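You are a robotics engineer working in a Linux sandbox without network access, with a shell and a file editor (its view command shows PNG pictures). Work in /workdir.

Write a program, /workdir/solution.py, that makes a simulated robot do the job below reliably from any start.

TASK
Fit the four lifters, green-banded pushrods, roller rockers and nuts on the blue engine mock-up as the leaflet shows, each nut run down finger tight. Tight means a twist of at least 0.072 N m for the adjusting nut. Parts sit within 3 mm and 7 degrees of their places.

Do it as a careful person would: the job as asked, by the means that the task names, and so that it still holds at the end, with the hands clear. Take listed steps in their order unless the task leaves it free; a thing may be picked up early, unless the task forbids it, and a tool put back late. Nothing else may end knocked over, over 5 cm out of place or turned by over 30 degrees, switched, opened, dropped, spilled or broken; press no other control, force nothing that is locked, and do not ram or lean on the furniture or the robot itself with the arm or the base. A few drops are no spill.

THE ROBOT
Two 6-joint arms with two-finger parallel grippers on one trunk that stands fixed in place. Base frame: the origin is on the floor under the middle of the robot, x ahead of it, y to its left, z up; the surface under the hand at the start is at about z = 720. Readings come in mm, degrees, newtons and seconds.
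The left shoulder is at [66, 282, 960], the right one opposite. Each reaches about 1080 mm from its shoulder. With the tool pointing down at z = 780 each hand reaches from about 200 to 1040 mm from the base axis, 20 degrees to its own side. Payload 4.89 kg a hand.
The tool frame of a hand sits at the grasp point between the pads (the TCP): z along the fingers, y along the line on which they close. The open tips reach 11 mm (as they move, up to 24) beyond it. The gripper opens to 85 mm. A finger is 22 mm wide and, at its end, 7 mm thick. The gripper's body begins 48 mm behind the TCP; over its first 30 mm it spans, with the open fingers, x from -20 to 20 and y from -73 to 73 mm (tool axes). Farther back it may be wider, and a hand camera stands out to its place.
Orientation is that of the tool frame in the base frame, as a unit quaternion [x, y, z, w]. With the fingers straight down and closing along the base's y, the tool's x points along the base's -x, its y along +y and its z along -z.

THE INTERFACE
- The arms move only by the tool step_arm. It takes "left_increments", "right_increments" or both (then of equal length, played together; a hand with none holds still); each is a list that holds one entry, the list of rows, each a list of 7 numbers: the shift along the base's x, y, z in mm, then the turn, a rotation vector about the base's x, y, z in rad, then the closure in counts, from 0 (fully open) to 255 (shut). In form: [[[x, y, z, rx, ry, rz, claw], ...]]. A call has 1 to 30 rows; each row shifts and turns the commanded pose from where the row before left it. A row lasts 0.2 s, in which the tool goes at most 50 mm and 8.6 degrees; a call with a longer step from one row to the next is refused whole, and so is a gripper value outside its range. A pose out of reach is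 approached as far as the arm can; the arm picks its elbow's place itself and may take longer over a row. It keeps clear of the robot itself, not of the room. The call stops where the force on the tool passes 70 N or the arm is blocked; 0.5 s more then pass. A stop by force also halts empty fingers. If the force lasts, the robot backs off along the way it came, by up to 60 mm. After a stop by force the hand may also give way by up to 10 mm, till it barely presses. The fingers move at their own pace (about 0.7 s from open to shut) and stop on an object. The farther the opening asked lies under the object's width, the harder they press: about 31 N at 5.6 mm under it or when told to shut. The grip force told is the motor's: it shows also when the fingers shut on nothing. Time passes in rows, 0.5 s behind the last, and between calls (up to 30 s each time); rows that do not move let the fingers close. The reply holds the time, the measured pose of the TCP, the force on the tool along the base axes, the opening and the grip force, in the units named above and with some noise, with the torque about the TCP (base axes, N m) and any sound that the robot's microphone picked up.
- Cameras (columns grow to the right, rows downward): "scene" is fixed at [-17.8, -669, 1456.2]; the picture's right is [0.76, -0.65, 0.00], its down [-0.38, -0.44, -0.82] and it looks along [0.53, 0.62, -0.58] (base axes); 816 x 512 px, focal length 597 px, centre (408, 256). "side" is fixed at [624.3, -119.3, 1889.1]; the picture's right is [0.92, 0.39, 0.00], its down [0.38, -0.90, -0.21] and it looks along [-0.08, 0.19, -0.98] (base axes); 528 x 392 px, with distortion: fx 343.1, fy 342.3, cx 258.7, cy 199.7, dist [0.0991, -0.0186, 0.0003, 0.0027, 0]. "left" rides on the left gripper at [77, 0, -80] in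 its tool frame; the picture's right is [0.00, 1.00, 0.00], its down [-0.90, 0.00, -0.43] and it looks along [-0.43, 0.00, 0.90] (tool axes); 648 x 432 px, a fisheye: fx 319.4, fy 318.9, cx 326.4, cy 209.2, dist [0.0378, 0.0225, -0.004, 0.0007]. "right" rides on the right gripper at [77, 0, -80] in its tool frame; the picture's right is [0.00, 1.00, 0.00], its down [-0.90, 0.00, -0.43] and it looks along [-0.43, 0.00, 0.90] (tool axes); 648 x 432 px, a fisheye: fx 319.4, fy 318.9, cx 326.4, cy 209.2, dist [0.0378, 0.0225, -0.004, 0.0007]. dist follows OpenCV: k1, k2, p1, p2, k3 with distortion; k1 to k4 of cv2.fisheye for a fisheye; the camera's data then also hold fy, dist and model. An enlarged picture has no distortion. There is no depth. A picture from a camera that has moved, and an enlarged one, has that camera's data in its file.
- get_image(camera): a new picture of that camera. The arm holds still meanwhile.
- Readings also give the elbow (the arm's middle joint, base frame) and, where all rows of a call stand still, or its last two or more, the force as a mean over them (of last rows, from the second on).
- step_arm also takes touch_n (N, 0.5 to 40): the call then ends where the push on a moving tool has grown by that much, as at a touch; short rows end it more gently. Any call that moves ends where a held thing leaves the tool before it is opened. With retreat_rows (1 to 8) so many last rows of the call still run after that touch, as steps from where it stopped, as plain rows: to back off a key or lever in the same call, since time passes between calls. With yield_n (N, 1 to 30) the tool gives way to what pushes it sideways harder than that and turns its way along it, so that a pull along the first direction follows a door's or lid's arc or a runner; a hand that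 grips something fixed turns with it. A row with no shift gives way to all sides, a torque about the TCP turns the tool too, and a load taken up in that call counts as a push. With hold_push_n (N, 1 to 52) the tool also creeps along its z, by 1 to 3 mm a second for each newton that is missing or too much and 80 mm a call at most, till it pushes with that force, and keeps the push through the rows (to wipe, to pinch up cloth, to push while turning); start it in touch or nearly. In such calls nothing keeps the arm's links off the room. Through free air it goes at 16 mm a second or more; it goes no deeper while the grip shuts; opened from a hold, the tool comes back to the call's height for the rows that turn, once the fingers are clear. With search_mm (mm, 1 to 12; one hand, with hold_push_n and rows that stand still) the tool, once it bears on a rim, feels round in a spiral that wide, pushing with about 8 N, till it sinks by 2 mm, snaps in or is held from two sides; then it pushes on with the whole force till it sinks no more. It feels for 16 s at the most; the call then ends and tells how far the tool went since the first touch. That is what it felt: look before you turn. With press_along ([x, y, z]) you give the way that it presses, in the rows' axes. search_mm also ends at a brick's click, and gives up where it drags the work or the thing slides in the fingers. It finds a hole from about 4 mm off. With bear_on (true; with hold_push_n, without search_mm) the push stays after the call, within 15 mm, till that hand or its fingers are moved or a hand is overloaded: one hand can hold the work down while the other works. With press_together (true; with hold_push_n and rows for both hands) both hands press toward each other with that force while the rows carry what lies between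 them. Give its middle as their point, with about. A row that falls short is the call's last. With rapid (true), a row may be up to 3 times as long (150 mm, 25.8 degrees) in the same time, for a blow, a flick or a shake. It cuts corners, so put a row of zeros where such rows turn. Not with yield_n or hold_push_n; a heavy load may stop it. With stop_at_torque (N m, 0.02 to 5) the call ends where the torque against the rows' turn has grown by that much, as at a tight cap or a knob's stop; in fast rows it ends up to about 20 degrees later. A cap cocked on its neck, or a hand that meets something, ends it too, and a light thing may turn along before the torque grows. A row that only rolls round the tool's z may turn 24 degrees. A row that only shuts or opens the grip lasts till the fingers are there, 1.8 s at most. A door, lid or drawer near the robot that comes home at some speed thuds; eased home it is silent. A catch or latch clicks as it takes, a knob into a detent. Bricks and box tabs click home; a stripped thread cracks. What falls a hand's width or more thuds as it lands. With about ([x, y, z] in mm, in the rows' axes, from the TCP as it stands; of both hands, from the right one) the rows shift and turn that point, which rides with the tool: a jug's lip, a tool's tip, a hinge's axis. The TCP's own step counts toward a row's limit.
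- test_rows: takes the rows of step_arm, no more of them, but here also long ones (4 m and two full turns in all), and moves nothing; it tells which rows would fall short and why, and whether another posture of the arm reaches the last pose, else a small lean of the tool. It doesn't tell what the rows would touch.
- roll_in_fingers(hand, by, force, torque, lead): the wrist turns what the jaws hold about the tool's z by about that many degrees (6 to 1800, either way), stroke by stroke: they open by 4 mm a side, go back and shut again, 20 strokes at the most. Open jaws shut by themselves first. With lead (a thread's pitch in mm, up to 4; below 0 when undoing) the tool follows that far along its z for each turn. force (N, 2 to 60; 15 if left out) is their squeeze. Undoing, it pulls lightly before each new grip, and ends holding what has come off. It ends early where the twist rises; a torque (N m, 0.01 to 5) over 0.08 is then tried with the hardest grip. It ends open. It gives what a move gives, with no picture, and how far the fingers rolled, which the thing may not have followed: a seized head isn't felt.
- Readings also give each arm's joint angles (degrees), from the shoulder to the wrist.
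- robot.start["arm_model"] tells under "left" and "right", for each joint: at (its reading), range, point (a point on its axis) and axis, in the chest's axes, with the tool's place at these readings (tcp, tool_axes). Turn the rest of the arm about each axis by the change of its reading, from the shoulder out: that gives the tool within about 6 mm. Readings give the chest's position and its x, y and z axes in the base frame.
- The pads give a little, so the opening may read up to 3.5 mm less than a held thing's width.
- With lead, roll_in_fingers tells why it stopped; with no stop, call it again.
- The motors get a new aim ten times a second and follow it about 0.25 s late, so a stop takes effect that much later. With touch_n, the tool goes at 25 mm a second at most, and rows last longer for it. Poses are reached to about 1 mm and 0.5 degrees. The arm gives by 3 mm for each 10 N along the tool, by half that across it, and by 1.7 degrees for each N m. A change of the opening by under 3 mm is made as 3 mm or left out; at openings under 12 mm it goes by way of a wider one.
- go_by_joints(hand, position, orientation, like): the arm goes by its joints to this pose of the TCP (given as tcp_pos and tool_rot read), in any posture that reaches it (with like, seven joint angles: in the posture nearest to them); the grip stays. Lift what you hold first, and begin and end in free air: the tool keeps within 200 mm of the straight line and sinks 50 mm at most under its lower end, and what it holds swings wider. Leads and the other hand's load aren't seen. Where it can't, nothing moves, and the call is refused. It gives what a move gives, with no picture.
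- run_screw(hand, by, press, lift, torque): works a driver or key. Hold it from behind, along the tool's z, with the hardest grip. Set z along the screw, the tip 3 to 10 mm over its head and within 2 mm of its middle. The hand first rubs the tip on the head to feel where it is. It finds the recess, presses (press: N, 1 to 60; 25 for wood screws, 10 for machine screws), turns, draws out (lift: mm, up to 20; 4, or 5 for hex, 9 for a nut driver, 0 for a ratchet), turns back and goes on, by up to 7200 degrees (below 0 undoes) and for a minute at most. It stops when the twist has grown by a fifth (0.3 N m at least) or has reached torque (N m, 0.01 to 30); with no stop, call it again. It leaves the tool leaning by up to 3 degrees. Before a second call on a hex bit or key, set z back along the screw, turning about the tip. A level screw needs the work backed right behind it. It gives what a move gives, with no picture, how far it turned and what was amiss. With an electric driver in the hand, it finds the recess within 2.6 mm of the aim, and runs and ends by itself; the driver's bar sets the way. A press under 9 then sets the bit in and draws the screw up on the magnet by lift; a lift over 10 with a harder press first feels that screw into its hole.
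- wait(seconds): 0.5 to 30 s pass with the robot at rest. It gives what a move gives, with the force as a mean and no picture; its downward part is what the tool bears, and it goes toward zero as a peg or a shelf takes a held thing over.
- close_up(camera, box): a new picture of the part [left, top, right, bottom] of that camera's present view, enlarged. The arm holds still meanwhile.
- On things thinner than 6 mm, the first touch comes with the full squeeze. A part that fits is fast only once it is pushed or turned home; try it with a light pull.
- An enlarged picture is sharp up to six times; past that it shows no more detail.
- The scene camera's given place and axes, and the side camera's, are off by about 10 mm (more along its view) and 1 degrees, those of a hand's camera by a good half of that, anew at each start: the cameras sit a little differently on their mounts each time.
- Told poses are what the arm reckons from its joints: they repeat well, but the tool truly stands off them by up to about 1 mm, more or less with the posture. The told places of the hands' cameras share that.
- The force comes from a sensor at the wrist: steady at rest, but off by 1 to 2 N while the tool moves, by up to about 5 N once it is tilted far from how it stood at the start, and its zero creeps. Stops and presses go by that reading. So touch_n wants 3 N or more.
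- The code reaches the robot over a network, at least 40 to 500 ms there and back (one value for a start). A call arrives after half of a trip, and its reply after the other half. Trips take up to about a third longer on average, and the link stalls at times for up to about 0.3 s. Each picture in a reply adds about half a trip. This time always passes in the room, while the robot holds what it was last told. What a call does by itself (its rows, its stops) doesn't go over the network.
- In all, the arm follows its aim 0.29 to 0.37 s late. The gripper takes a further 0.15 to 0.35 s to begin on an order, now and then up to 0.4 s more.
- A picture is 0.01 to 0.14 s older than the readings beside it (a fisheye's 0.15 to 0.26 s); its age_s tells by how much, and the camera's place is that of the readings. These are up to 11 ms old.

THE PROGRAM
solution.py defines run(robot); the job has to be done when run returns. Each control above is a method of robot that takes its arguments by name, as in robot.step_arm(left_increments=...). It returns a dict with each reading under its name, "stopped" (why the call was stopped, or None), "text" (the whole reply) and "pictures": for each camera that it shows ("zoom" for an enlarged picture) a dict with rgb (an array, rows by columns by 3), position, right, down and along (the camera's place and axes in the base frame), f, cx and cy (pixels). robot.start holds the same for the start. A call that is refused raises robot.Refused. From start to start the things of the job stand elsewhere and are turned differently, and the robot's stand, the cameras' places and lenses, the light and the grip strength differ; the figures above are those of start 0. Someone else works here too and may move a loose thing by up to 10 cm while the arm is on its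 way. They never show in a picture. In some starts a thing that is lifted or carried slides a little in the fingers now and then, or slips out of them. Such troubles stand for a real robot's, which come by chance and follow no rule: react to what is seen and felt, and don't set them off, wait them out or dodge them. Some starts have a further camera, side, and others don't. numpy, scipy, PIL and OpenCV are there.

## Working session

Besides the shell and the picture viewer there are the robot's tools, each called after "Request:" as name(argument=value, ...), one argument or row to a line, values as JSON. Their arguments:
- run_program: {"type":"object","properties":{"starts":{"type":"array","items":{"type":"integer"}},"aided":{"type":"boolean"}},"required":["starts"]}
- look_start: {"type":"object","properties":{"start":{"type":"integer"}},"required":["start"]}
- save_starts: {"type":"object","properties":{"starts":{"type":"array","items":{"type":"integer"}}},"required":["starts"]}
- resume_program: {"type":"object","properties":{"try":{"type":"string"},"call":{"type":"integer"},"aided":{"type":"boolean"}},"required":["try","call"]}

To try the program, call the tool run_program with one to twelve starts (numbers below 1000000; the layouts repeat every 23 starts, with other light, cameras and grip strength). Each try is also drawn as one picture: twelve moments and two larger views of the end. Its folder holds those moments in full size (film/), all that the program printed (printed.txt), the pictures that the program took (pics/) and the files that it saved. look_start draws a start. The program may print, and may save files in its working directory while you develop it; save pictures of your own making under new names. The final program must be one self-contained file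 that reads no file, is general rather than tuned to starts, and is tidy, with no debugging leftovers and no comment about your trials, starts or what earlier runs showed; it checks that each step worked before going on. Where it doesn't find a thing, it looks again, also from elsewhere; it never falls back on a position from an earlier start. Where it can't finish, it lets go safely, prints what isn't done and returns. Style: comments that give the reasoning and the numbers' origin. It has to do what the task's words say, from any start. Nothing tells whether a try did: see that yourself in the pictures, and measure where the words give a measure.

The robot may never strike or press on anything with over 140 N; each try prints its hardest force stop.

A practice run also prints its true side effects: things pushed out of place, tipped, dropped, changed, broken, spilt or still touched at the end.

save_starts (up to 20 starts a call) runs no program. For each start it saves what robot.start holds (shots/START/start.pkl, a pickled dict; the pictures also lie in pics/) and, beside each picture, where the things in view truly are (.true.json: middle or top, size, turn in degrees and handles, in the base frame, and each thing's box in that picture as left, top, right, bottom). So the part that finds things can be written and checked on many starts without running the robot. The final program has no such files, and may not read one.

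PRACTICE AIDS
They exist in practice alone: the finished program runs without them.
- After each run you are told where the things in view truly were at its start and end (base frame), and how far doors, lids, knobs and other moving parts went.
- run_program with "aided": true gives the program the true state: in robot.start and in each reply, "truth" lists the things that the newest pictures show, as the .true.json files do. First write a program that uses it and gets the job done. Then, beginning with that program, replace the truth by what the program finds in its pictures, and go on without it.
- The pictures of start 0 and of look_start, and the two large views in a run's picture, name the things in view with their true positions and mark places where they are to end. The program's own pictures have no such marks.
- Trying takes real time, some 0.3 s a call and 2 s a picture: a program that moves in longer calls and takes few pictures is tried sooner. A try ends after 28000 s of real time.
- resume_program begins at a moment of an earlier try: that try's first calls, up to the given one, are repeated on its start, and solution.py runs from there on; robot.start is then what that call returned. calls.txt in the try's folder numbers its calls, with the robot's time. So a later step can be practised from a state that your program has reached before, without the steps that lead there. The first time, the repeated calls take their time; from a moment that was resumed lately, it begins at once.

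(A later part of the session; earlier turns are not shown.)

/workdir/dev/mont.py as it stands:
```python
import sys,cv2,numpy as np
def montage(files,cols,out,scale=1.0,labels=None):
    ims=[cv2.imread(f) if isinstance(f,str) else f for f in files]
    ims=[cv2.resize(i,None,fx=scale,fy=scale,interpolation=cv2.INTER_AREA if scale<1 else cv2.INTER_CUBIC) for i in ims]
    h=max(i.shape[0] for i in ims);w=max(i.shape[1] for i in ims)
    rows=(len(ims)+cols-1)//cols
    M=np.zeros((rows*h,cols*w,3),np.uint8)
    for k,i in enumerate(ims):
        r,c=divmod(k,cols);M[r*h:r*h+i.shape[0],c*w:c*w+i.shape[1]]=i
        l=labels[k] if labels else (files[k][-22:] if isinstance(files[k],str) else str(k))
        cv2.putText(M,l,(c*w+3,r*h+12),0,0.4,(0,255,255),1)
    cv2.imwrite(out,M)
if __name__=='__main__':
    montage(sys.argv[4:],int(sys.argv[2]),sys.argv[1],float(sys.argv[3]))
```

```bash
cd /workdir && cat src/j_things.py src/k_scene.py
```

```text
# ------------------------------------------------------------------------------ the loose things

# What a search goes by: pictures, what hides things in them, and a patch in the engine's frame
# with the heights at which something may lie there.
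Search = namedtuple("Search", "views screens engine xs ys floors")
# A tool pose in a part's frame, the width there, a mark for its drawbacks, and if it can fit the part.
Grip = namedtuple("Grip", "tool width cost final slack", defaults=[3.5])


def scanned(search, edges, yaws, count):
    return scan(search.views, search.engine, search.xs, search.ys, edges, yaws, search.screens, count)


class Board:
    """A wooden board that stands loose beside the engine, somewhere within a span of y."""

    def __init__(self, name, ys, width, top, marks, fittings=()):
        self.name, self.ys, self.middle = name, ys, top * Z
        self.solids = [box((-130, 130), (-width / 2, width / 2), (0, top)), *fittings]
        edges = np.vstack([rectangle((-130, 130), (-width / 2, width / 2), top, 12), *marks])
        self.shape, self.figure = Shape(edges), edges[edges[:, 2] == top]

    def locate(self, views, engine, screens):
        frames = scan(views, engine, (-240, 300), self.ys, self.figure, np.arange(-45, 46, 1.5), screens, 6)
        return self.shape.fit(views, frames, screens, free=(1, 1, 0, 0, 0, 1))


ROD_HOLES = lattice([35, 100], [-48, 0, 48], [0])
PEGS = ([(-95, y, 4, 19) for y in (-54, -18, 18, 54)]
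        + [(x, y, radius, top) for x in (-5, 85) for y in (-35, 35) for radius, top in ((5, 32), (8, 20))])
STAND = Board("pushrod stand", (110, 470), 140, 30,
              [rim(12, 30, 12, at=at) for at in lattice([-100, -45], [-28, 28])])
PEG_BOARD = Board("peg board", (-470, -110), 150, 10,
                  [rim(radius, top, 8, at=(x, y)) for x, y, radius, top in PEGS],
                  [post(x, y, radius, (10, top)) for x, y, radius, top in PEGS])
PUMP_TRAY = Board("pump tray", (-640, -330), 150, 18,
                  [rim(8, 20, 8, at=(107, y)) for y in (-55, -18, 18, 55)],
                  [box((-107, -93), (-52, 52), (18, 47)), *[post(-35, y, 21, (18, 59)) for y in (-37, 37)],
                   box((30, 50), (-50, 50), (18, 32)), box((97, 116), (-64, 64), (18, 31))])


def round_grip(width, height, tilt, overlap, deepest):
    """A tool pose on a round part, tilted from its axis; a positive tilt has the camera on top.

    The pads, 22 mm wide, reach beyond the axis by the overlap, so that they bear on the part
    around the given height and still clear what it lies on.
    """
    sin, cos = np.sin(np.radians(tilt)) + 1e-9, np.cos(np.radians(tilt)) + 1e-9
    inset = min(11, overlap / abs(2 * cos))
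    depth = min(deepest, (overlap - inset * abs(cos)) / abs(sin))
    aside = (inset - 11) * np.sign(sin * cos)
    return shift(z=height) @ turn(Y, tilt) @ DOWN @ shift(aside, 0, depth - fingertip(width))


def lying(search, half, z, count):
    """Guesses for a round part on its side: either way round, level or propped up at one end."""
    outline = rectangle((-half[0], half[0]), (-half[1], half[1]), z, 4)
    for frame in scanned(search, outline, np.arange(0, 180, 6), count):
        yield [frame @ shift(z=z + lift) @ turn(Y, end + slope) for end in (90, -90)
               for slope, lift in ((0, 0), (15, 3), (-15, 3), (30, 6), (-30, 6))]


class Part:
    """A kind of part to be fitted; the defaults are those of the round ones.

    `seat` is its frame when fitted at y = 0 of the engine. `way` lists its frames there from where
    it is let go out to free air, and at `entry` mm above the second of these it can first touch.
    `rests` are the ways to set it down, and `turns` the turns that leave it unchanged.
    """

    middle = np.zeros(3)
    turns = [turn(Z, degrees) for degrees in range(0, 360, 15)]
    is_steady = True  # whether it may be lifted off at a slant
    field = 150  # how wide a close picture of it is
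    run = 0  # how far it is screwed down from its seat

    def fit(self, views, frames, screens):
        """The best frame; the other way round is tried too, as the two ends look much alike."""
        frame, _ = self.shape.fit(views, frames, screens)
        others = [frame @ turn(X, end) @ turn(Z, roll) @ shift(z=along)
                  for end in (0, 180) for roll in (0, 30) for along in (-1.5, 1.5)]
        return self.shape.fit(views, [frame, *others], screens, reach=2.5)

    def is_tinted(self, views, frame, screens):
        """Whether the colours allow it: steel is neither golden nor banded."""
        axis = carry(frame, lattice([0], [0], np.arange(-16, 17, 4)))
        return all(tint(colour, views, axis, screens).mean() < 0.4 for colour in (golden, green, red))


class Lifter(Part):
    """Its z axis points out of the cup."""

    name, solids = "lifter", [post(0, 0, 11, (-25, 25))]
    shape = Shape(rim(8.9, 25, 24), rim(10.8, 25, 24, Z, True), rim(10.8, -25, 16, -Z, True),
                  flanks(11, (2, 24), 6), flanks(11, (-24, -9), 4),
                  rim(10.9, -8.3, 14, 0 * Z, True), rim(10.9, 1.4, 10, 0 * Z, True))
    seat = shift(BORE_X, 0, 71)
    way, entry = [shift(BORE_X, 0, z) for z in (75, 75, 95, 116)], 29
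    rests = [shift(z=25), shift(z=11) @ turn(Y, 90)]
    # The head overhangs the bores, so the hand has to lean away from it by 30 degrees or more.
    grips = [Grip(round_grip(22, height, tilt, overlap, 5 if abs(tilt) < 50 else 8), 22,
                  abs(abs(tilt) - 40) / 40 + 8 / overlap, height > 0 and 30 <= abs(tilt) <= 90)
             for tilt in (0, 15, -15, 30, -30, 38, -38, *range(45, 316, 15)) for height in (17, 0, -15)
             for overlap in (20, 9, 6.5) for tilt in [(tilt + 180) % 360 - 180]]

    def guesses(self, search):
        for floor in search.floors:
            end = np.vstack([rim(radius, floor + 50, 16) for radius in (8.9, 10.8)])
            for frame in scanned(search, end, [0], 6):
                yield [frame @ shift(z=floor + 50) @ turn(axis, lean) @ shift(z=-25)
                       for axis, lean in ((X, 0), (X, 15), (X, -15), (Y, 15), (Y, -15))]
            yield from lying(search, (25, 11.3), floor + 11, 6)


class Rod(Part):
    """A pushrod, alike at both ends. Its foot's ball rests 1 mm under the rim of the lifter's cup."""

    is_steady, field = False, 230
    seat, *way = [shift(BORE_X, 0, 95 + lift) @ turn(Y, lean) @ shift(z=80.5)
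                  for lift, lean in ((0, 11), (0, 9.5), (0, 0), (22, 0))]
    entry, rests = 8, [shift(z=4) @ turn(Y, 90)]
    # A rod that lies flat is gripped with the whole edge of the pads, or it would swivel.
    grips = [Grip(round_grip(8, 74, tilt, 22, 10), 8, abs(tilt) / 15, True) for tilt in range(-45, 46, 15)]
    grips += [Grip(round_grip(8, height, side * tilt, 2.6, 10), 8, 5 + (90 - tilt) / 10 - height / 30, True)
              for height in (60, 25, 0) for side in (1, -1) for tilt in (90, 80, 70, 55)]

    def __init__(self, name, length, colour):
        self.name, self.half, self.colour = name, length / 2, colour
        self.turns = Part.turns + [way @ turn(X, 180) for way in Part.turns]
        self.solids = [post(0, 0, 4, (-self.half, self.half))]
        self.shape = Shape(flanks(4, (7 - self.half, self.half - 7), 22),
                           *[rim(4, end * 36, 8, 0 * Z, True) for end in (1, -1)],
                           *[dome(4, end * (self.half - 4)) for end in (1, -1)])

    def fit(self, views, frames, screens):
        frame, _ = self.shape.fit(views, frames, screens)
        return self.shape.fit(views, [frame @ shift(z=along) for along in range(-30, 31, 3)], screens, 2.5)

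    def is_tinted(self, views, frame, screens):
        band = carry(frame, lattice([0], [0], np.arange(-28, 29, 4)))
        return np.percentile(tint(self.colour, views, band, screens), 70) > 0.5

    def in_stand(self, hole):
        """Guesses for a rod in a hole of the stand: it stands 4 mm up, and leans by 2 degrees."""
        return [hole @ shift(z=18) @ pose(axes=spin(lean)) @ shift(z=self.half - 14) for lean in ring(0.03, 0, 6)]

    def guesses(self, search):
        """Wherever two pictures show a band: each puts it on a plane, and the planes cross in it."""
        bands = []
        for view in search.views:
            mask = self.colour(cv2.GaussianBlur(np.float32(view.rgb), (0, 0), 1.5))
            count, labels, stats, _ = cv2.connectedComponentsWithStats(np.uint8(mask))
            for label in np.flatnonzero(stats[1:, cv2.CC_STAT_AREA] > 150) + 1:
                sights = view.sights(np.argwhere(labels == label)[:, ::-1]) @ view.frame[:3, :3].T
                bands.append((view.eye, unit(sights.mean(0)), np.linalg.eigh(sights.T @ sights)[1][:, 0]))
        for (eye, sight, plane), (eye2, sight2, plane2) in itertools.combinations(bands, 2):
            if angle(sight, sight2) > 8 and norm(np.cross(plane, plane2)) > 0.12:
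                far, far2 = np.linalg.lstsq(np.column_stack([sight, -sight2]), eye2 - eye, rcond=None)[0]
                middle = eye + far * sight
                if far > 100 and norm(eye2 + far2 * sight2 - middle) < 12 and -15 < middle[2] - BENCH_Z < 300:
                    along = unit(np.cross(plane, plane2))
                    middle = np.linalg.solve([plane, plane2, along], [plane @ eye, plane2 @ eye2, along @ middle])
                    yield [aimed(middle, along, plane)]


class Rocker(Part):
    """Its frame lies in the pivot, with z along the stud's hole and x toward the roller."""

    name, middle, turns = "rocker", np.array([2.3, 0, 7.3]), [np.eye(4)]
    solids = [Solid(turn(X, 90), (15.7, 15.7, 12), True),
              Solid(shift(31, 0, 19.3) @ turn(X, 90), (7.2, 7.2, 9.3), True),
              box((10, 30), (-10, 10), (11, 29)), box((-34, -12), (-9, 9), (1, 9)),
              box((-26, 24), (-12, 12), (8, 23)).moved(turn(Y, -21))]
    shape = Shape(prism([(-34, 8.5, 6.7), (-33.8, 8.5, 2.8), (-20.6, 10.4, -2.5), (-14.4, 12.3, -7),
                         (-9.6, 12.4, -12.8), (-3, 12.4, -15.8), (3, 12.4, -15.8), (9.6, 12.4, -12.8),
                         (14.4, 12.4, -7), (15.9, 12.4, 0), (16.5, 11.6, 7.3), (21, 9.4, 11),
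                         (31, 9.4, 12), (36, 9.4, 14), (38.3, 9.4, 19.6), (35.4, 9.4, 25.6), (27, 9.4, 29),
                         (20.3, 9.6, 30.1), (14.3, 12, 29.6), (-8.7, 12.2, 21.7), (-28, 9.8, 12.4)]),
                  *[creases(ring(9, 12.8 * side, 10)[:, [0, 2, 1]], ring(1, 0, 10)[:, [1, 2, 0]] * (1, 1, -1),
                            side * Y, 0 * Y) for side in (1, -1)], channels=gilding)
    seat = shift(z=253.6)
    way, entry = [shift(z=z) for z in (253.6, 253.6, 280, 304)], 39
    # Set on its boss a little nose down, it rolls on until the roller bears too.
    rests = [shift(z=15.7 + abs(roll) / 5) @ turn(X, roll) @ turn(Y, 18) for roll in (0, 12, -12)]
    rests += [shift(z=13) @ turn(X, roll) for roll in (90, -90)]
    # It is fitted by the pivot's caps. One on its side is taken by its ends, or by back and boss.
    grips = [Grip(turn(Y, tilt) @ turn(Z, way) @ DOWN @ shift(z=depth - fingertip(26)), 26,
                  abs(tilt + 30) / 30 + (way == 0) + 3 / depth, abs(tilt) <= 105)
             for tilt in range(-180, 180, 15) for way in (180, 0) for depth in (6, 2)]
    grips += [Grip(shift(*at) @ turn(Y, slope) @ turn(X, tilt) @ turn(Z, way) @ DOWN @ shift(z=5 - fingertip(width)),
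                   width, 3, False)
              for at, slope, width in (((2, 0, 12.8), -12.7, 73.7), ((-1.4, 0, 3.5), 69, 39))
              for tilt in range(-180, 180, 10) for way in (90, -90)]
    ways = [turn(Z, yaw) @ way @ shift(-2.3, 0, -7.3) for yaw in range(0, 360, 20) for way in
            (turn(Y, 45), turn(Y, 20), turn(Y, -25), turn(X, 80), turn(X, -80), turn(Y, 200))]

    def fit(self, views, frames, screens):
        """Fits twice, the second time trying every way to lie around the middle first found."""
        frame, _ = self.shape.fit(views, frames, screens, reach=9)
        others = [pose(carry(frame, self.middle)) @ way for way in self.ways]
        return self.shape.fit(views, [shift(z=z) @ frame for z in (-8, -4, 0, 4, 8)] + others, screens, reach=5)

    def is_tinted(self, views, frame, screens):
        return tint(golden, views, carry(frame, lattice([-25, -10, 10, 25], [-7, 7], [12])), screens).mean() > 0.25

    def guesses(self, search):
        """Wherever all pictures show gold a little above a floor."""
        xs, ys = np.arange(*search.xs, 4), np.arange(*search.ys, 4)
        grid = carry(search.engine, lattice(xs, ys, np.add(search.floors, 18)))
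        gold = tint(golden, search.views, grid, search.screens).reshape(len(xs), len(ys), -1)
        gold = ndimage.gaussian_filter(gold ** 2, (3.3, 3.3, 0), mode="constant")
        peaks = (gold == ndimage.maximum_filter(gold, (7, 7, 3))) & (gold > 0.08)
        for place in grid[peaks.ravel()]:
            yield [pose(place) @ way for way in self.ways]


class Nut(Part):
    """Its z axis points out of the hexagon's end. It drops 9 mm over the stud, then turns 7 mm."""

    name, solids = "nut", [post(0, 0, 7.6, (-21, 7)), post(0, 0, 8.5, (7, 21))]
    shape = Shape(flanks(7.65, (-20, 6), 8), rim(7.4, -21, 14, -Z, True), rim(5.9, -21, 8, -Z),
                  rim(5, 20.8, 10, Z, True), hexagon(15.8, (7, 19)), rim(8, 6.9, 10, 0 * Z, True))
    seat, run = shift(z=286), 7
    way, entry = [shift(z=z) for z in (286, 286, 300, 316)], 13
    rests = [shift(z=8.5) @ turn(Y, 90)]
    grips = [Grip(round_grip(18, height, side * tilt, overlap, 6), 18,
                  abs(tilt - 50) / 40 + (side < 0) + 12 / overlap, height > 0 and tilt <= 90)
             for tilt in (0, 20, 35, 45, 55, 65, 78, 90, 110, 130, 150) for side in (1, -1)
             for height in (14, -8) for overlap in (20, 6.5, 5, 3.5)]

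    def guesses(self, search):
        for floor in search.floors:
            yield from lying(search, (20.5, 8.3), floor + 8, 8)
            end = np.vstack([rim(radius, floor + 41, 12) for radius in (5, 8.3)])
            for frame in scanned(search, end, [0], 2):
                yield [frame @ shift(z=floor + 21) @ turn(Z, yaw) for yaw in (0, 20, 40)]


LIFTER, ROCKER, NUT = Lifter(), Rocker(), Nut()
GREEN_ROD, RED_ROD = Rod("pushrod", 169, green), Rod("red-banded pushrod", 179, red)
STEPS = (LIFTER, GREEN_ROD, ROCKER, NUT)


# ----------------------------------------------------------------- what is known of the bench

class Thing:
    """A board or a part, where it was last seen. A fitted part also has its station."""

    def __init__(self, kind, frame, score=1.0):
        self.kind, self.frame, self.score, self.station = kind, frame, score, None
        self.is_tight = False

    @property
    def middle(self):
        return carry(self.frame, self.kind.middle)

    @property
    def solids(self):
        return placed(self.frame, self.kind.solids)


@functools.cache
def skin(kind):
    return Cloud([(solid.surface(4), 0) for solid in kind.solids])


class Scene:
    """The engine and the things around it."""

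    FLOORS = (0, 9, 19, 30)  # the bench, the base plate or peg board, the tray and the stand
    LIKELY = 0.36  # the least score of a part; most false fits stay under it

    def __init__(self, engine):
        self.engine, self.things = engine, []
        self.mirages = []  # things that a closer look did not bear out
        self.doubted = []  # where things seemed to be gone; if the survey finds them there, they stay

    def solids(self, but=()):
        solids = [*ENGINE, *FIXTURES, BENCH]
        # Till a board is found, all of its span is avoided up to the top of what stands on it.
        solids += [box((-150, 220), np.add(board.ys, (30, -30)), (0, top))
                   for board, top in ((STAND, 185), (PUMP_TRAY, 60)) if not self.loose(board)]
        return (placed(self.engine, solids) + TRUNK
                + [solid for thing in self.things if thing not in but for solid in thing.solids])

    def screens(self, but=()):
        """What hides things, a little shrunk so as not to hide what rests on it."""
        solids = placed(self.engine, [*ENGINE, *FIXTURES[1:5]])
        solids += [solid for thing in self.things if thing not in but for solid in thing.solids]
        return [solid.grown(-0.5) for solid in solids]

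    def loose(self, kind):
        return [thing for thing in self.things if thing.kind is kind and thing.station is None]

    def fitted(self, kind):
        return [thing for thing in self.things if thing.kind is kind and thing.station is not None]

    def lacking(self, kind):
        return len(STATIONS) - sum(thing.is_tight or kind is not NUT for thing in self.fitted(kind))

    def is_complete(self):
        """Whether all is accounted for: sixteen parts, two red-banded rods and three boards."""
        return len(self.things) >= 21

    def open_stations(self, kind):
        return [y for y in STATIONS if not any(t.kind is kind and t.station == y for t in self.things)]

    def footing(self, thing, room):
        """How far a part would have to sink to rest on something; below 0 if it is sunk in."""
        drops = np.arange(-8, 12, 0.5)
        free = [room.clearance(skin(thing.kind), shift(z=-drop) @ thing.frame, 2) > -0.5 for drop in drops]
        return drops[np.flatnonzero(free)[-1]] - 0.25 if any(free) else -np.inf

    def candidates(self, kind, search, groups, but=()):
        """A thing for each group of guesses that leads to a likely fit in a possible place."""
        room, found = Room(self.solids(but)), []
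        for frames in groups:
            middle = carry(frames[0], kind.middle)
            if any(norm(thing.middle - middle) < 6 and thing.score > 0.6 for thing in found):
                continue
            marks = carry(frames[0], kind.shape.points[::6])
            views = [view for view in search.views if len(view.shows(marks, search.screens)) > len(marks) / 3]
            if not any(norm(view.eye - views[0].eye) > 20 for view in views):
                continue
            frame, _ = kind.fit(views, frames, search.screens)
            thing = Thing(kind, frame, kind.shape.score(views, frame, search.screens, 1.0))
            if thing.score > self.LIKELY and kind.is_tinted(views, frame, search.screens):
                if -5 < room.clearance(skin(kind), frame) < 10 or abs(self.footing(thing, room)) < 8:
                    found.append(thing)
        return found

    def admit(self, things):
        """Takes in the likeliest of the things, as many as are missing, and none within another."""
        for thing in sorted(things, key=lambda thing: -thing.score):
            parts = [t for t in self.things if isinstance(t.kind, Part)]
            room = Room(TRUNK + [solid for part in parts for solid in part.solids])
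            is_mirage = any(m.kind is thing.kind and norm(m.middle - thing.middle) < 12 for m in self.mirages)
            if (sum(part.kind is thing.kind for part in parts) < 4 and not (is_mirage and thing.score < 0.6)
                    and room.distances(thing.middle[None]).min() > 1.5
                    and room.clearance(skin(thing.kind), thing.frame) > -6):
                self.things.append(thing)

    def take_stock(self, views, xs, ys, floors):
        """Finds all loose things anew. Those known by colour come first, and then hide others."""
        self.things = [t for t in self.things if t.station is not None or isinstance(t.kind, Board)]
        for board in (STAND, PEG_BOARD, PUMP_TRAY):
            frame, score = board.locate(views, self.engine, self.screens(self.things))
            if score > 0.25:
                self.things = [t for t in self.things if t.kind is not board] + [Thing(board, frame, score)]

        def search():
            return Search(views, self.screens(), self.engine, xs, ys, floors)

        holes = [stand.frame @ shift(*hole) for stand in self.loose(STAND) for hole in ROD_HOLES]
        self.admit([rod for kind in (GREEN_ROD, RED_ROD) for rod in
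                    self.candidates(kind, search(), map(kind.in_stand, holes), self.loose(STAND))])
        for kinds in ([GREEN_ROD], [ROCKER], [LIFTER, NUT]):
            self.admit([thing for kind in kinds if len(self.loose(kind)) < len(self.open_stations(kind))
                        for thing in self.candidates(kind, search(), kind.guesses(search()))])

    def holders(self, thing):
        """The thing itself, and the stand if the thing is in one of its holes."""
        return [thing] + [stand for stand in self.loose(STAND) if abs(thing.frame[2, 2]) > 0.98
                          and Room(stand.solids).clearance(skin(thing.kind), thing.frame) < -8]

    def measure(self, thing, views):
        """Finds a part again in close pictures, wherever near it may be; tells whether it did."""
        x, y, z = carry(inverse(self.engine), thing.middle)
        floors = self.FLOORS if z < 60 else z - np.array([8, 16, 25])
        search = Search(views, self.screens([thing]), self.engine, (x - 70, x + 70), (y - 70, y + 70), floors)
        groups = [[thing.frame], *thing.kind.guesses(search)]
        found = self.candidates(thing.kind, search, groups, self.holders(thing))
        if found:
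            best = max(found, key=lambda other: other.score - norm(other.middle - thing.middle) / 300)
            thing.frame, thing.score = best.frame, best.score
        return bool(found)

    def moved_thing(self, view):
        """A loose thing that the picture ought to show well, and does not; or None."""
        for thing in self.things:
            if thing.station is None and all(norm(thing.middle - place) > 6 for place in self.doubted):
                _, _, distance, _, shown = thing.kind.shape.compare(view, thing.frame[None], self.screens([thing]))
                if shown.sum() > 30 and np.mean(distance[shown] < 2.5) < 0.4:
                    self.doubted.append(thing.middle)
                    return thing
        return None

    def check_seat(self, thing, views, engine):
        """Measures a part on the engine; it gets its station if it is inside the task's limits."""
        kind, station = thing.kind, min(STATIONS, key=lambda y: norm(carry(engine, y * Y) - thing.middle))
        seat, screens = engine @ shift(y=station) @ kind.seat, self.screens([thing])
        guesses = [shift(z=-drop) @ seat @ about for drop in np.arange(0, kind.run + 1, 3.5) for about in kind.turns[:4]]
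        frame, score = kind.shape.fit(views, guesses, screens, 3)
        miss = (frame - seat)[:3, 3]
        thing.is_tight &= miss[2] < 2.5 - kind.run
        miss[2] -= np.clip(miss[2], -kind.run, 0)
        lean = angle(frame[:3, 2], seat[:3, 2]) if len(kind.turns) > 1 else turned(frame, seat)
        thing.station = station if score > 0.3 and norm(miss) < 2.8 and lean < 6.5 else None
        if score > 0.3:
            thing.frame = frame if thing.station is None else shift(z=(frame - seat)[2, 3] - miss[2]) @ seat
```

```bash
cd /workdir && cat src/l_plan.py
```

```text
# ------------------------------------------------------------------------------ choosing a grip

# Where the hand takes or leaves a part: the part's frames from there out to free air, the opening
# of the empty hand and its shift out to free air, and a mark for how tight it all is.
Berth = namedtuple("Berth", "frames gap away cost lies")
# A part's move by one arm; without a station it is only set down in a better place.
Move = namedtuple("Move", "arm thing grip take put station cost")


class GripPlanner:
    """Finds how one arm can take one part and put it somewhere, while the other arm rests."""

    TIGHT, ROOMY = 1.2, 12.0  # the least clearance allowed, and that beyond which more is no gain

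    def __init__(self, scene, arm, other, thing, failed):
        self.scene, self.arm, self.thing, self.kind = scene, arm, thing, thing.kind
        self.solids = scene.solids([thing]) + arm_solids(other.side, posture(other.side, other.rest))
        self.room, self.fittings = Room(self.solids), {}
        self.failed = failed  # tool poses at which something went wrong

    def strain(self, grip, frame):
        """A mark for a hand that leans far, closes at a slant or is stretched out; None if it can't."""
        tool = frame @ grip.tool
        angles = posture(self.arm.side, tool, 4) if tool[2, 2] < 0.1 else None
        if angles is None:
            return None
        repeats = sum(norm((tool - failed)[:3, 3]) < 12 and turned(tool, failed) < 20 for failed in self.failed)
        reserve = np.minimum(angles - JOINT_LOW, JOINT_HIGH - angles)
        cramp = max(0, 50 - angles[2]) / 12 + max(0, 15 - reserve.min()) / 8
        return (angle(tool[:3, 2], -Z) / 55) ** 3 + 8 * tool[2, 1] ** 2 + cramp + 4 * repeats

    def berth(self, grip, frames):
        """How the hand can hold the part along these frames and leave it at the first; or None."""
        strain = self.strain(grip, frames[0])
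        if strain is None:
            return None

        def tightness(gap, tools):
            planner, cost = Planner(self.arm.side, self.room, gap), 0.0
            for tool in tools:
                clearance = planner.clearance(tool, self.ROOMY)
                if clearance < self.TIGHT or posture(self.arm.side, tool, 2) is None:
                    return np.inf
                cost += 8 / clearance / len(tools)
            return cost

        tool, options = frames[0] @ grip.tool, []
        gaps = list(itertools.takewhile(lambda gap: tightness(gap, [tool]) < np.inf,
                                        (min(grip.width + extra, 85) for extra in (5, 8, 13))))
        carried = tightness(grip.width, [frame @ grip.tool for frame in frames]) if gaps else np.inf
        if carried == np.inf:
            return None
        # The open fingers can leave in any direction across the line on which they close.
        back, up = -tool[:3, 2], unit(Z - tool[2, 1] * tool[:3, 1])
        itself = Room(placed(frames[0], self.kind.solids))
        for gap, way in itertools.product(gaps, [back, up] if angle(back, up) > 15 else [back]):
            tools = [shift(*far * way) @ tool for far in (0, 10, 25, 48)]
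            spare = [itself.clearance(hand_cloud(gap, ()), tool, 8) for tool in tools]
            if min(spare) > 2:
                cost = strain + carried + tightness(gap, tools) + 8 / min(spare)
                options.append(Berth(frames, gap, 48 * way, cost, frames[0]) if cost < np.inf else None)
        return cheapest(options)

    def lifts(self, frame):
        """The shifts by which the part itself comes free: straight up, or else at a slant."""
        room = Room(self.scene.solids(self.scene.holders(self.thing)))
        start = min(0, room.clearance(skin(self.kind), frame))
        ways = [Z, *unit(ring(0.6, 1, 8)), *unit(ring(2, 1, 8))] if self.kind.is_steady else [Z]
        free = [[shift(*far * way) for far in (0, 12, 25, 45)] for way in ways if all(
            room.clearance(skin(self.kind), shift(*far * way) @ frame) > least
            for far, least in ((6, start - 1), (12, start - 1), (25, start - 0.5), (45, 0)))]
        return free[:1] if free and free[0][1][2, 3] == 12 else free[:3]

    def takes(self, frame, grips):
        """The grips in reach on a part that lies so, with its frame turned to suit: best first."""
        if len(self.kind.turns) > 1 and abs(frame[2, 2]) < 0.99:
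            frame = aimed(frame[:3, 3], frame[:3, 2], Z)  # so that one turn closes level
        options = [(self.strain(grip, frame @ way), grip, frame @ way) for way in self.kind.turns
                   for grip in grips if (frame @ way @ grip.tool)[2, 2] < -0.3]
        return sorted(((strain + grip.cost, grip, turned_frame) for strain, grip, turned_frame in options
                       if strain is not None), key=lambda option: option[0])

    def fitting(self, grip):
        """The berth at the first open station that has one for this grip, and that station."""
        if id(grip) not in self.fittings:
            for y in self.scene.open_stations(self.kind):
                way = [self.arm.engine @ shift(y=y) @ frame for frame in self.kind.way]
                put = cheapest(self.berth(grip, [frame @ about for frame in way])
                               for about in self.kind.turns[:24])
                self.fittings[id(grip)] = put, y
                if put:
                    break
        return self.fittings[id(grip)]

    def direct(self, frame=None):
        """The best move straight to the engine, or None."""
        frame = self.thing.frame if frame is None else frame
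        lifts, moves = self.lifts(frame), []
        for _, grip, start in self.takes(frame, [grip for grip in self.kind.grips if grip.final]):
            if id(grip) in self.fittings and not self.fitting(grip)[0]:
                continue
            take = cheapest(self.berth(grip, [step @ start for step in lift]) for lift in lifts)
            put, station = self.fitting(grip) if take else (None, None)
            if put:
                moves.append(Move(self.arm, self.thing, grip, take, put, station, grip.cost + take.cost + put.cost))
                if len(moves) == 40:
                    break
        moves.sort(key=lambda move: move.cost)
        return next((move for move in moves[:9:3] if self.is_open(move.grip, move.take)), None)

    def spots(self):
        """A few roomy places to set a part down, on the bench or on one of the engine's boards."""
        points = [carry(self.scene.engine, lattice(np.arange(-120, 220, 10), np.arange(-420, 420, 10), [0]))]
        points += [carry(board.frame, lattice(np.arange(-90, 91, 10), np.arange(-30, 31, 10), board.kind.middle[2:]))
                   for board in self.scene.loose(PEG_BOARD)]
        points += [carry(board.frame, lattice([-5], [-25, 0, 25], [30])) for board in self.scene.loose(STAND)]
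        points = np.vstack(points)
        # A ball 70 mm across has to fit there, and the room at the hand's height counts as well.
        around = (points[:, None] + np.vstack([ring(36, 4, 12), ring(20, 4, 8), [4 * Z]])).reshape(-1, 3)
        points = points[self.room.distances(around).min(0).reshape(len(points), -1).min(1) > 3]
        roominess = sum(np.minimum(self.room.distances(points + z * Z).min(0) / z, 1) for z in (40, 80, 160))
        spots = []
        for point in points[np.argsort(-roominess)]:
            if len(spots) < 6 and all(norm(point - spot) > 70 for spot in spots):
                spots.append(point)
        return spots

    def is_open(self, grip, take):
        """Whether the empty hand can get to a berth, and the full one away from it."""
        side, load = self.arm.side, placed(inverse(grip.tool), self.kind.solids)
        empty = Planner(side, Room(self.solids + placed(take.lies, self.kind.solids)), take.gap)
        return (empty.way_out(shift(*take.away) @ take.frames[0] @ grip.tool)
                and Planner(side, self.room, grip.width, load).way_out(take.frames[-1] @ grip.tool))

    def pinch(self, yaws):
        """A makeshift grip, with its berth, on a part that no proper grip reaches; or None.

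        The hand may come at any turn within a span, lean, and stand off to one side: the closing
        fingers turn the part and push it to their middle. The roomiest such pose is searched for.
        """
        side, thing = self.arm.side, self.thing
        room, points = Room(self.solids + thing.solids), carry(thing.frame, skin(self.kind).points)
        is_tall = np.ptp(points[:, 2]) > 1.5 * np.ptp(points[:, :2], axis=0).max()

        def unpack(x):
            yaw, slant, tilt, across, aside, depth, gap = x
            tool = pose(thing.middle + 10 * is_tall * Z) @ turn(Z, yaw) @ turn(X, slant) @ turn(Y, tilt) @ DOWN
            tool = tool @ shift(across, aside, depth - fingertip(25))
            local = carry(inverse(tool), points)
            ys = local[(np.abs(local[:, 0]) < 11) & (local[:, 2] < fingertip(25)), 1]
            return tool, 5 * round(gap / 5), 5 * round(np.ptp(ys) / 5), (ys.min() + ys.max()) / 2

        def spare(x):
            tool, gap, width, _ = unpack(x)
            return max(-99, min(Planner(side, room, gap).clearance(tool, 8),
                                *(self.room.clearance(hand_cloud(g, ()), tool, 8) for g in (15, width))))

        def drawback(x):
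            return np.abs(x) @ (0, 0.08, 0.02, 0.15, 0.08, 0, 0.01) + 8 / x[5] + unpack(x)[2] / 20 - spare(x)

        aside = 1 if is_tall else 25
        bounds = [yaws, (-14, 14), (-60, 60), (-7, 7), (-aside, aside), (2, 12), (25, 85)]
        best = differential_evolution(drawback, bounds, popsize=6, maxiter=35, polish=False, seed=Planner.random)
        if spare(best.x) < self.TIGHT:
            return None
        tool, gap, width, middle = unpack(best.x)
        frame = shift(*-middle * tool[:3, 1]) @ thing.frame
        return (Grip(inverse(frame) @ tool, width, 15, False, 85),
                Berth([frame, shift(z=3) @ frame], gap, 0 * Z, best.fun, thing.frame))

    def set_downs(self, takes, rests):
        """Moves that set the part down on a free spot, from (grip, berth) pairs and ways to rest."""
        for rest, spot in itertools.product(rests, self.spots() if takes else []):
            moves = []
            for yaw, about in itertools.product(range(0, 360, 30), self.kind.turns[:24:12]):
                frame = pose(spot) @ turn(Z, yaw) @ rest @ about
                if self.room.clearance(skin(self.kind), shift(z=6) @ frame) < 4:
                    continue
                puts = ((grip, take, self.berth(grip, [shift(z=z) @ frame for z in (0, 0, 15, 40)]))
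                        for grip, take in takes)
                moves += [Move(self.arm, self.thing, grip, take, put, None, grip.cost + take.cost + put.cost)
                          for grip, take, put in itertools.islice((p for p in puts if p[2]), 1)]
            yield from sorted(moves, key=lambda move: move.cost)[:8]

    def relays(self):
        """Moves with a proper grip that set the part down, the more useful ways to rest first."""
        lifts, takes = self.lifts(self.thing.frame), {}
        for _, grip, start in self.takes(self.thing.frame, self.kind.grips):
            take = cheapest(self.berth(grip, [step @ start for step in lift]) for lift in lifts)
            if take and (id(grip) not in takes or take.cost < takes[id(grip)][1].cost):
                takes[id(grip)] = grip, take
        takes = sorted(takes.values(), key=lambda pair: pair[0].cost + pair[1].cost)[:30]
        if not any(self.is_open(*take) for take in takes[:3]):
            return []
        return (move for move in self.set_downs(takes, self.kind.rests) if self.is_open(move.grip, move.take))

    def rescue(self):
        """A move with a makeshift grip that sets the part down as it lies, but in the open; or None."""
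        thing = self.thing
        rest = shift(*-thing.middle[:2], -carry(thing.frame, skin(self.kind).points)[:, 2].min()) @ thing.frame
        pinches = filter(None, (self.pinch((yaw, yaw + 60)) for yaw in range(0, 360, 60)))
        moves = (move for pinch in sorted(pinches, key=lambda pinch: pinch[1].cost) if self.is_open(*pinch)
                 for move in self.set_downs([pinch], [rest]))
        return next(moves, None)
```

```bash
cd /workdir && sed -n 1,243p src/h_edges.py | sed -n 75,243p; cat dev/sum.py; cat dev/ed.py; cat dev/dv.py
```

```text
    along = unit(view.project(points + tangents) - pixels)
    direction = np.rint(np.arctan2(along[..., 0], -along[..., 1]) * edges.DIRECTIONS / np.pi)
    u, v = np.moveaxis(np.clip(pixels + 0.5, 0, view.size - 1).astype(int) // 2, -1, 0)
    miss = edges.points[edges.nearest[direction.astype(int) % edges.DIRECTIONS, v, u]] - pixels
    across = miss[..., 0] * along[..., 1] - miss[..., 1] * along[..., 0]
    beside = np.maximum(np.abs(np.sum(miss * along, -1)) - 2, 0)  # the index is 2 pixels coarse
    size = (points - view.eye) @ view.frame[:3, 2] / view.focal[0]
    return np.hypot(across, beside) * size, across * size, view.within(pixels)


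def creases(points, tangents, face, other=None, radius=0.0):
    """Edge samples. One shows where either of its faces does; a radius makes it a round flank."""
    columns = np.broadcast_arrays(points, unit(tangents), face, face if other is None else other)
    return np.column_stack([*columns, np.full(len(points), radius)])


def straight(corners, spacing, face=Z):
    """Edge samples along a chain of corners."""
    corners, result = np.asarray(corners, float), []
    for a, b in zip(corners, corners[1:]):
        count = max(1, round(norm(b - a) / spacing))
        result.append(creases(a + np.outer((np.arange(count) + 0.5) / count, b - a), b - a, face))
    return np.vstack(result)


def rim(radius, z, count, face=Z, outer=False, at=(0, 0)):
    """A circle round an upright axis. An outer one also shows with the flank that it borders."""
    out = ring(1, 0, count)
    return creases(radius * out + (*at, z), np.cross(Z, out), face, out if outer else None)


def flanks(radius, zs, count, at=(0, 0)):
    """The two outlines of an upright cylinder."""
    points = np.linspace((*at, zs[0]), (*at, zs[1]), 2 * count + 1)[1::2]
    return np.vstack([creases(points, way, X, -X, radius) for way in (Z, -Z)])


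def dome(radius, z):
    """The outline of a ball at the end of a rod."""
    tangents = ring(1, 0, 12)
    return creases(np.tile(z * Z, (12, 1)), tangents, np.cross(tangents, z * Z), radius=radius)


def rectangle(xs, ys, z, spacing):
    return straight([(xs[i], ys[j], z) for i, j in ((0, 0), (1, 0), (1, 1), (0, 1), (0, 0))], spacing)


def prism(profile):
    """A body whose profile runs anticlockwise in the x-z plane; y gives its half width there."""
    profile, edges = np.array(profile, float), []
    ahead = np.roll(profile, -1, 0)
    faces = unit(np.cross(Y, ahead - profile))
    for a, b, face, before in zip(profile, ahead, faces, np.roll(faces, 1, 0)):
        for side in (1, -1):
            line = straight(np.array([a, b]) * (1, side, 1), 5)
            edges.append(creases(line[:, :3], line[:, 3:6], face, side * Y))
        if (b - a) @ before < 0:
            edges.append(creases(a * [(1, 0.6, 1), (1, -0.6, 1)], Y, face, before))
    return np.vstack(edges)


def hexagon(across_flats, zs):
    corners = ring(across_flats / np.sqrt(3), 0, 6)
    flats = (corners + np.roll(corners, -1, 0)) / 2
    return np.vstack([creases(corners + z * Z, Z, flats, np.roll(flats, 1, 0))
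                      for z in np.linspace(*zs, 5)[1:-1]]
                     + [creases(flats + z * Z, np.cross(Z, flats), flats, end) for z, end in zip(zs, (None, Z))])


class Shape:
    """The edges by which a thing is known. Gold things are matched by their outline alone."""

    def __init__(self, *edges, channels=shades):
        edges, self.channels = np.vstack(edges), channels
        self.points, self.tangents, self.face, self.other = np.split(edges[:, :12], 4, 1)
        self.radii = edges[:, 12:]

    def compare(self, view, frames, screens):
        """For each frame and sample: its place, the way across, the misses, and if it shows."""
        axes, origins = frames[:, :3, :3], frames[:, None, :3, 3]
        sight = unit((view.eye - origins) @ axes - self.points)
        first, second = (np.sum(sight * face, -1) > 0 for face in (self.face, self.other))
        across = unit(np.cross(sight, self.tangents))
        offsets, across, tangents = (vectors @ axes.transpose(0, 2, 1) for vectors in
                                     (self.points + self.radii * across, across, self.tangents))
        distance, miss, shown = edge_misses(view, self.channels, origins + offsets, tangents)
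        shown &= first ^ second if self.channels is gilding else first | second
        shown &= np.abs(np.sum(sight * self.tangents, -1)) < 0.97
        shown[shown] = ~hidden(view.eye, (origins + offsets)[shown], [*screens, *view.fingers])
        return offsets, across, distance, miss, shown

    def shares(self, views, frames, screens, tolerance):
        """For each frame, the share of the edges in view that the pictures bear out."""
        found, shown = 0.0, 0.0
        for view in views:
            _, _, distance, _, visible = self.compare(view, frames, screens)
            found += np.sum(visible * np.exp(-(distance / tolerance) ** 2 / 2), 1)
            shown += np.sum(visible, 1)
        return found / np.maximum(shown, 0.3 * len(self.points))

    def score(self, views, frame, screens=(), tolerance=0.7):
        """How well a frame fits, from 0 (no better than frames beside it) to 1."""
        beside = [shift(*way) @ frame @ turn(frame[2, :3], 35 * (-1) ** k) for k, way in enumerate(ring(5, 0, 8))]
        share, *chance = self.shares(views, np.array([frame, *beside]), screens, tolerance)
        return (share - np.mean(chance)) / (1 - np.mean(chance))

    def fit(self, views, frames, screens=(), reach=4.0, free=(1, 1, 1, 1, 1, 1), axes=np.eye(3)):
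        """Draws guessed frames onto the edges, dropping the worse; gives the best and its score.

        `free` tells whether a frame may shift along and turn about each of the axes.
        """
        frames = np.array(frames, float).reshape(-1, 4, 4)
        if not len(frames) or not views:
            return np.eye(4), 0.0
        extent = norm(self.points - self.points.mean(0)).mean()
        both = np.kron(np.eye(2), axes)
        damping = both * (0.3 * np.repeat([1, extent ** 2], 3) / np.maximum(free, 1e-7)) @ both.T
        for tolerance in np.geomspace(reach, 0.45, 14):
            system, pull, found, shown = damping, 0.0, 0.0, 0.0
            for view in views:
                offsets, across, distance, miss, visible = self.compare(view, frames, screens)
                weight = visible * np.exp(-(distance / tolerance) ** 2 / 2)
                lever = np.concatenate([across, np.cross(offsets, across)], -1)
                weighted = (lever * weight[..., None]).transpose(0, 2, 1)
                system, pull = system + weighted @ lever, pull + weighted @ miss[..., None]
                found, shown = found + weight.sum(1), shown + visible.sum(1)
            steps = np.linalg.solve(system, pull)[..., 0]
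            frames[:, :3, 3] += steps[:, :3]
            frames[:, :3, :3] = Rotation.from_rotvec(steps[:, 3:]).as_matrix() @ frames[:, :3, :3]
            if tolerance < 0.6 * reach:
                order = np.argsort(-found / np.maximum(shown, 0.3 * len(self.points)))
                frames = frames[order[:max(4, int(0.65 * len(frames)))]]
        best = frames[self.shares(views, frames, screens, 0.7).argmax()]
        return best, self.score(views, best, screens)

    def offset(self, view, frame, screens):
        """How far, across the line of sight, one picture shows the thing beside a frame; and the score."""
        fitted, score = self.fit([view], frame, screens, 3, (1, 1, 0, 0, 0, 0), view.frame[:3, :3])
        return (fitted - frame)[:3, 3], score


def scan(views, frame, xs, ys, edges, yaws, screens, count):
    """Lays a level figure at every place and turn within a range; gives the likeliest frames."""
    step, level = 2.0, ring(1, 0, 24)[:12]
    xs, ys = np.arange(*xs, step), np.arange(*ys, step)
    grid = carry(frame, lattice(xs, ys, edges[:1, 2]))
    support, looks = np.zeros((12, len(grid)), np.float32), np.full(len(grid), 0.3, np.float32)
    for view in views:
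        seen = view.shows(grid, screens)
        distance, _, _ = edge_misses(view, shades, grid[None, seen], (level @ frame[:3, :3].T)[:, None])
        support[:, seen] += np.exp(-(distance / 1.2) ** 2 / 2)
        looks[seen] += 1
    support -= 0.7 * support.mean(0)  # clutter has edges of all directions, and proves little
    pad = int(norm(edges[:, :2]).max() / step) + 2
    support = np.pad((support / looks).reshape(12, len(xs), len(ys)), ((0, 0), (pad, pad), (pad, pad)))
    totals = np.zeros((len(yaws), len(xs), len(ys)), np.float32)
    # Summing the roots of its four sides favours a whole figure over one long straight edge.
    lengthwise = np.abs(edges[:, 3]) > np.abs(edges[:, 4])
    sides = 2 * lengthwise + (np.where(lengthwise, edges[:, 1], edges[:, 0]) > 0)
    for total, yaw in zip(totals, yaws):
        cells = np.rint(carry(turn(Z, yaw), edges[:, :3]) / step).astype(int) + pad
        cells[:, 2] = np.abs(carry(turn(Z, yaw), edges[:, 3:6]) @ level.T).argmax(1)
        for side in (cells[sides == k] for k in np.unique(sides)):
            backing = sum(support[k, i:i + len(xs), j:j + len(ys)] for i, j, k in side)
            total += np.sqrt(np.maximum(backing, 0) / len(side))
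    best = totals.max(0)
    peaks = np.argwhere((best == ndimage.maximum_filter(best, 7)) & (best > 0))
    peaks = sorted(map(tuple, peaks), key=lambda cell: -best[cell])[:count]
    return [frame @ shift(xs[i], ys[j]) @ turn(Z, yaws[totals[:, i, j].argmax()]) for i, j in peaks]
import sys,glob,re
for d in sorted(glob.glob(f'/workdir/runs/{sys.argv[1]}_*'),key=lambda d:int(d.split('start')[1])):
    try: L=[l for l in open(d+'/log.txt').read().split('\n') if l.strip()]
    except: continue
    seats=[l for l in L if ' seat ' in l and 'None' not in l]
    print('##',d.split('start')[1],L[-1].split()[0]+'s',len(seats),'seats',sum('PINCH' in l for l in L),'pinch')
    for l in L:
        if re.search(r'TROUBLE|CRASH|PRINT|Error|choose \w+ None',l): print('  ',l[:110].replace('TROUBLE ',''))
def sub(f,*pairs):
    f='/workdir/src/'+f+'.py';s=open(f).read()
    for a,b in zip(pairs[::2],pairs[1::2]):
        assert s.count(a)==1,(f,a,s.count(a));s=s.replace(a,b)
    open(f,'w').write(s)
def cut(f,a,b,new):
    f='/workdir/src/'+f+'.py';s=open(f).read();i=s.index(a);j=s.index(b,i) if b else len(s);open(f,'w').write(s[:i]+new+s[j:])
import glob,pickle,sys,time,os,json
sys.path.insert(0,'/workdir/dev')
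for _f in sorted(glob.glob('/workdir/src/*.py')): exec(compile(open(_f).read(),_f,'exec'))
from mont import montage
np.set_printoptions(precision=2,suppress=True,linewidth=170)
def load(f): return pickle.load(open(f,'rb'))
M0=pose((-6.21,0.52,11.98),spin(np.radians([-0.03,-0.98,0.1])))
def canvas(v,k=1,g=.7):
    return cv2.resize((255*(v.rgb[:,:,::-1]/255.)**g).astype(np.uint8),None,fx=k,fy=k,interpolation=cv2.INTER_CUBIC)
def line(im,v,a,b,col,k=1):
    P=np.linspace(a,b,30);P=P[(P-v.eye)@v.frame[:3,2]>30]
    if len(P)>1: cv2.polylines(im,[np.int32(np.clip((v.project(P)+.5)*k-.5,-9000,9000)*16)],False,col,1,cv2.LINE_AA,4)
def draw(im,v,solids,k=1,col=(0,255,0)):
    for s in solids:
        c=s.corners()
        E=[(i,(i+1)%16) for i in range(16)]+[(16+i,16+(i+1)%16) for i in range(16)]+[(i,i+16) for i in range(0,16,4)] if s.is_round else [(i,i^b) for i in range(8) for b in(1,2,4) if i<i^b]
        for i,j in E: line(im,v,c[i],c[j],col,k)
    return im
def ray(v,u,w):
    if v.model=='fisheye':
        K=np.array([[v.focal[0],0,v.centre[0]],[0,v.focal[1],v.centre[1]],[0,0,1]])
        d=unit(np.r_[cv2.fisheye.undistortPoints(np.array([[[u,w]]],float),K,np.array(v.dist))[0,0],1])
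    else: d=v.sights([u,w])
    return v.eye,v.frame[:3,:3]@d
def tri(rays):
    A=sum(np.eye(3)-np.outer(d,d) for o,d in rays); b=sum((np.eye(3)-np.outer(d,d))@o for o,d in rays)
    P=np.linalg.solve(A,b); return P,np.array([np.linalg.norm(np.cross(P-o,d)) for o,d in rays])
def plane(v,F,axes,ra,rb,c,res=.5,step=20,g=.7):
    a=np.arange(ra[0],ra[1],res);b=np.arange(rb[0],rb[1],res)
    P=np.zeros((len(b),len(a),3));P[...,axes[0]]=a[None];P[...,axes[1]]=b[:,None];P[...,3-sum(axes)]=c
    im=cv2.remap(canvas(v,1,g),v.project(carry(F,P)).astype(np.float32),None,cv2.INTER_CUBIC)
    if step:
        o=im.copy()
        for t in np.arange(np.ceil(ra[0]/step)*step,ra[1],step): u=int(round((t-ra[0])/res));cv2.line(o,(u,0),(u,9999),(0,255,0));cv2.putText(im,'%g'%t,(u-8,24),0,.35,(0,255,255));cv2.putText(o,'%g'%t,(u-8,24),0,.35,(0,255,255))
        for t in np.arange(np.ceil(rb[0]/step)*step,rb[1],step): u=int(round((t-rb[0])/res));cv2.line(o,(0,u),(9999,u),(0,255,0));cv2.putText(im,'%g'%t,(0,u),0,.35,(0,255,255));cv2.putText(o,'%g'%t,(0,u),0,.35,(0,255,255))
        im=cv2.addWeighted(im,.75,o,.25,0)
    return im
def mkview(d):
    v=View.__new__(View);v.__dict__.update(d);v.fingers=[Solid(**f) for f in d['fingers']];v.cache={};return v
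def data(n):
    f=sorted(glob.glob(f'runs/*_start{n}/data.pkl'))[0];D=load(f)
    D['views']=[(t,s,mkview(v),p) for t,s,v,p in D['views']]
    if os.path.exists(f'tmp/cal{n}.pkl'): D.update(load(f'tmp/cal{n}.pkl'))
    for t,s,v,p in D['views']: v.frame=v.told@D['mounts'][s]
    return D
def sel(D,tags=('survey','engine'),side=None): return [v for t,s,v,p in D['views'] if t in tags and side in(None,s)]
DBG=[];NS=[1,2,3,4,5,6,7,8,9,10,12,13,15,17,18,20]
def overlay(im,v,shape,F,k=1,blockers=()):
    off,ac,d,m,sh=shape.compare(v,F[None],blockers)
    for p,dd in zip(v.project(F[:3,3]+off[0][sh[0]]),d[0][sh[0]]):
        cv2.circle(im,tuple(np.int32(((p+.5)*k-.5)*16)),16,(0,255,0) if dd<.6 else (0,0,255),-1,cv2.LINE_AA,4)
    return im
def six(F): return np.r_[F[:3,3],np.degrees(Rotation.from_matrix(F[:3,:3]).as_rotvec())]
def bundle(make,p,groups,tols=(1.2,.8,.6,.5,.4,.4),stiff=.3):
    """groups: [views, frame, blockers-fn]; refines parameters p (dict) and the frames."""
    keys=list(p)
    for tol in tols:
        S=make(p);dS=[make(p|{k:p[k]+.01}) for k in keys]
        dP=np.stack([(s.points-S.points)/.01 for s in dS],-1);dR=np.concatenate([(s.radii-S.radii)/.01 for s in dS],-1)
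        A=np.eye(len(keys))*stiff*len(groups);b=np.zeros(len(keys));back=[];sc=[]
        for g in groups:
            V,F,B=g;L=[];J=[];W=[];M=[]
            for v in V:
                off,ac,d,m,sh=[a[0] for a in S.compare(v,F[None],B(F))]
                L.append(np.c_[ac,np.cross(off,ac)][sh]);J.append((np.einsum('ni,nik->nk',ac@F[:3,:3],dP)+dR)[sh]);W.append(np.exp(-(d[sh]/tol)**2/2));M.append(m[sh])
            L,J,W,M=map(np.concatenate,(L,J,W,M));sc.append(W.mean())
            H=np.linalg.inv(L.T@(L*W[:,None])+np.eye(6)*1e-2);C=L.T@(J*W[:,None]);r=L.T@(W*M)
            A+=J.T@(J*W[:,None])-C.T@H@C;b+=J.T@(W*M)-C.T@H@r;back.append((H,C,r))
        x=np.linalg.solve(A,b);p={k:p[k]+dx for k,dx in zip(keys,x)}
        for g,(H,C,r) in zip(groups,back):
            s=H@(r-C@x);g[1]=pose(g[1][:3,3]+s[:3],spin(s[3:])@g[1][:3,:3])
        print(tol,np.mean(sc).round(3),end=' ')
    print({k:round(float(v),2) for k,v in p.items()});return p

View.scale=lambda self,p:self.focal[0]/max((p-self.eye)@self.frame[:3,2],1.)
def sdata(n):
    fs=sorted(glob.glob(f'runs/*_start{n}/survey.pkl'))
    if not fs:
        D=data(n);D['E']=D['T'];return D
    D=load(fs[-1]);D['views']=[(t,s,mkview(v),p) for t,s,v,p in D['views']];return D
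KN={'solid lifter':LIFTER,'green-banded pushrod':GREEN_ROD,'roller rocker':ROCKER,'adjusting nut':NUT}
def report(sc,truth):
    o=[];used=set()
    for name,K in KN.items():
        s=K.name[:3]+':'
        for t in truth:
            if t['name']==name:
                c=[th for th in sc.things if th.kind is K and norm(th.middle-t['centre'])<15]
                if c:
                    used.add(id(c[0]));tl=angle(c[0].frame[:3,2],Z);dt=abs(tl-t['tilt'])
                    if K is GREEN_ROD: dt=min(dt,abs(180-tl-t['tilt']))
                    s+=f" {c[0].score*100:.0f}/{norm(c[0].middle-t['centre']):.0f}"+(f"!{dt:.0f}" if dt>12 else '')
                else: s+=f" MISS{carry(inverse(sc.engine),t['centre']).round().astype(int).tolist()}t{t['tilt']:.0f}".replace(', ',',')
        o.append(s)
    for th in sc.things:
        if id(th) not in used:
            if isinstance(th.kind,Board) or th.kind is RED_ROD: o.append(f"{th.kind.name[:2]}{th.score*100:.0f}")
            else: o.append(f"FALSE-{th.kind.name[:3]}{th.score*100:.0f}{carry(inverse(sc.engine),th.middle).round().astype(int).tolist()}".replace(', ',','))
    return ' '.join(o)
KINDS={k.name:k for k in(LIFTER,GREEN_ROD,RED_ROD,ROCKER,NUT,STAND,PEG_BOARD,PUMP_TRAY)}
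class Run:
    def __init__(s,name):
        s.dir=glob.glob(f'runs/{name}')[0];D=load(s.dir+'/ev.pkl');s.ev,s.vs=D['ev'],D['views']
        s.files=sorted(glob.glob(s.dir+'/pics/*zoom.png'),key=lambda f:int(os.path.basename(f).split('_')[0]))
    def view(s,i):
        v=View.__new__(View);v.__dict__.update(s.vs[i]);t,g=v.fingers;v.fingers=placed(t,hand_solids(g)[:10]);v.cache={};v.tool=t
        v.rgb=np.ascontiguousarray(cv2.imread(s.dir+f'/v{i}.jpg' if os.path.exists(s.dir+f'/v{i}.jpg') else s.files[i])[:,:,::-1]);return v
    def at(s,tag,p): return [e for e in s.ev if e['tag']==tag and e['pics']==p][0]
    def views(s,e): return [s.view(i) for i in range(e['pics']-e.get('n',1),e['pics'])]
    def job(s,e):
        r=Run.__new__(Run);r.start=load('shots/0/start.pkl');j=Job(r);j.scene=Scene(e['E'])
        for k,f,sc,st in e['things']: t=Thing(KINDS[k],f,sc);t.station=st;j.scene.things.append(t)
        for a,(E,M,aim,gap) in zip(j.arms,e['arms']):
            a.engine,a.mount,a.aim=E,M,aim;q=posture(a.side,aim)
            a.reply=dict(a.reply,**{a.side+'_tcp_pos':aim[:3,3],a.side+'_tool_rot':Rotation.from_matrix(aim[:3,:3]).as_quat(),a.side+'_finger_gap':gap,a.side+'_joint angles':np.insert(q if q is not None else np.zeros(6),2,0)})
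        return j
```

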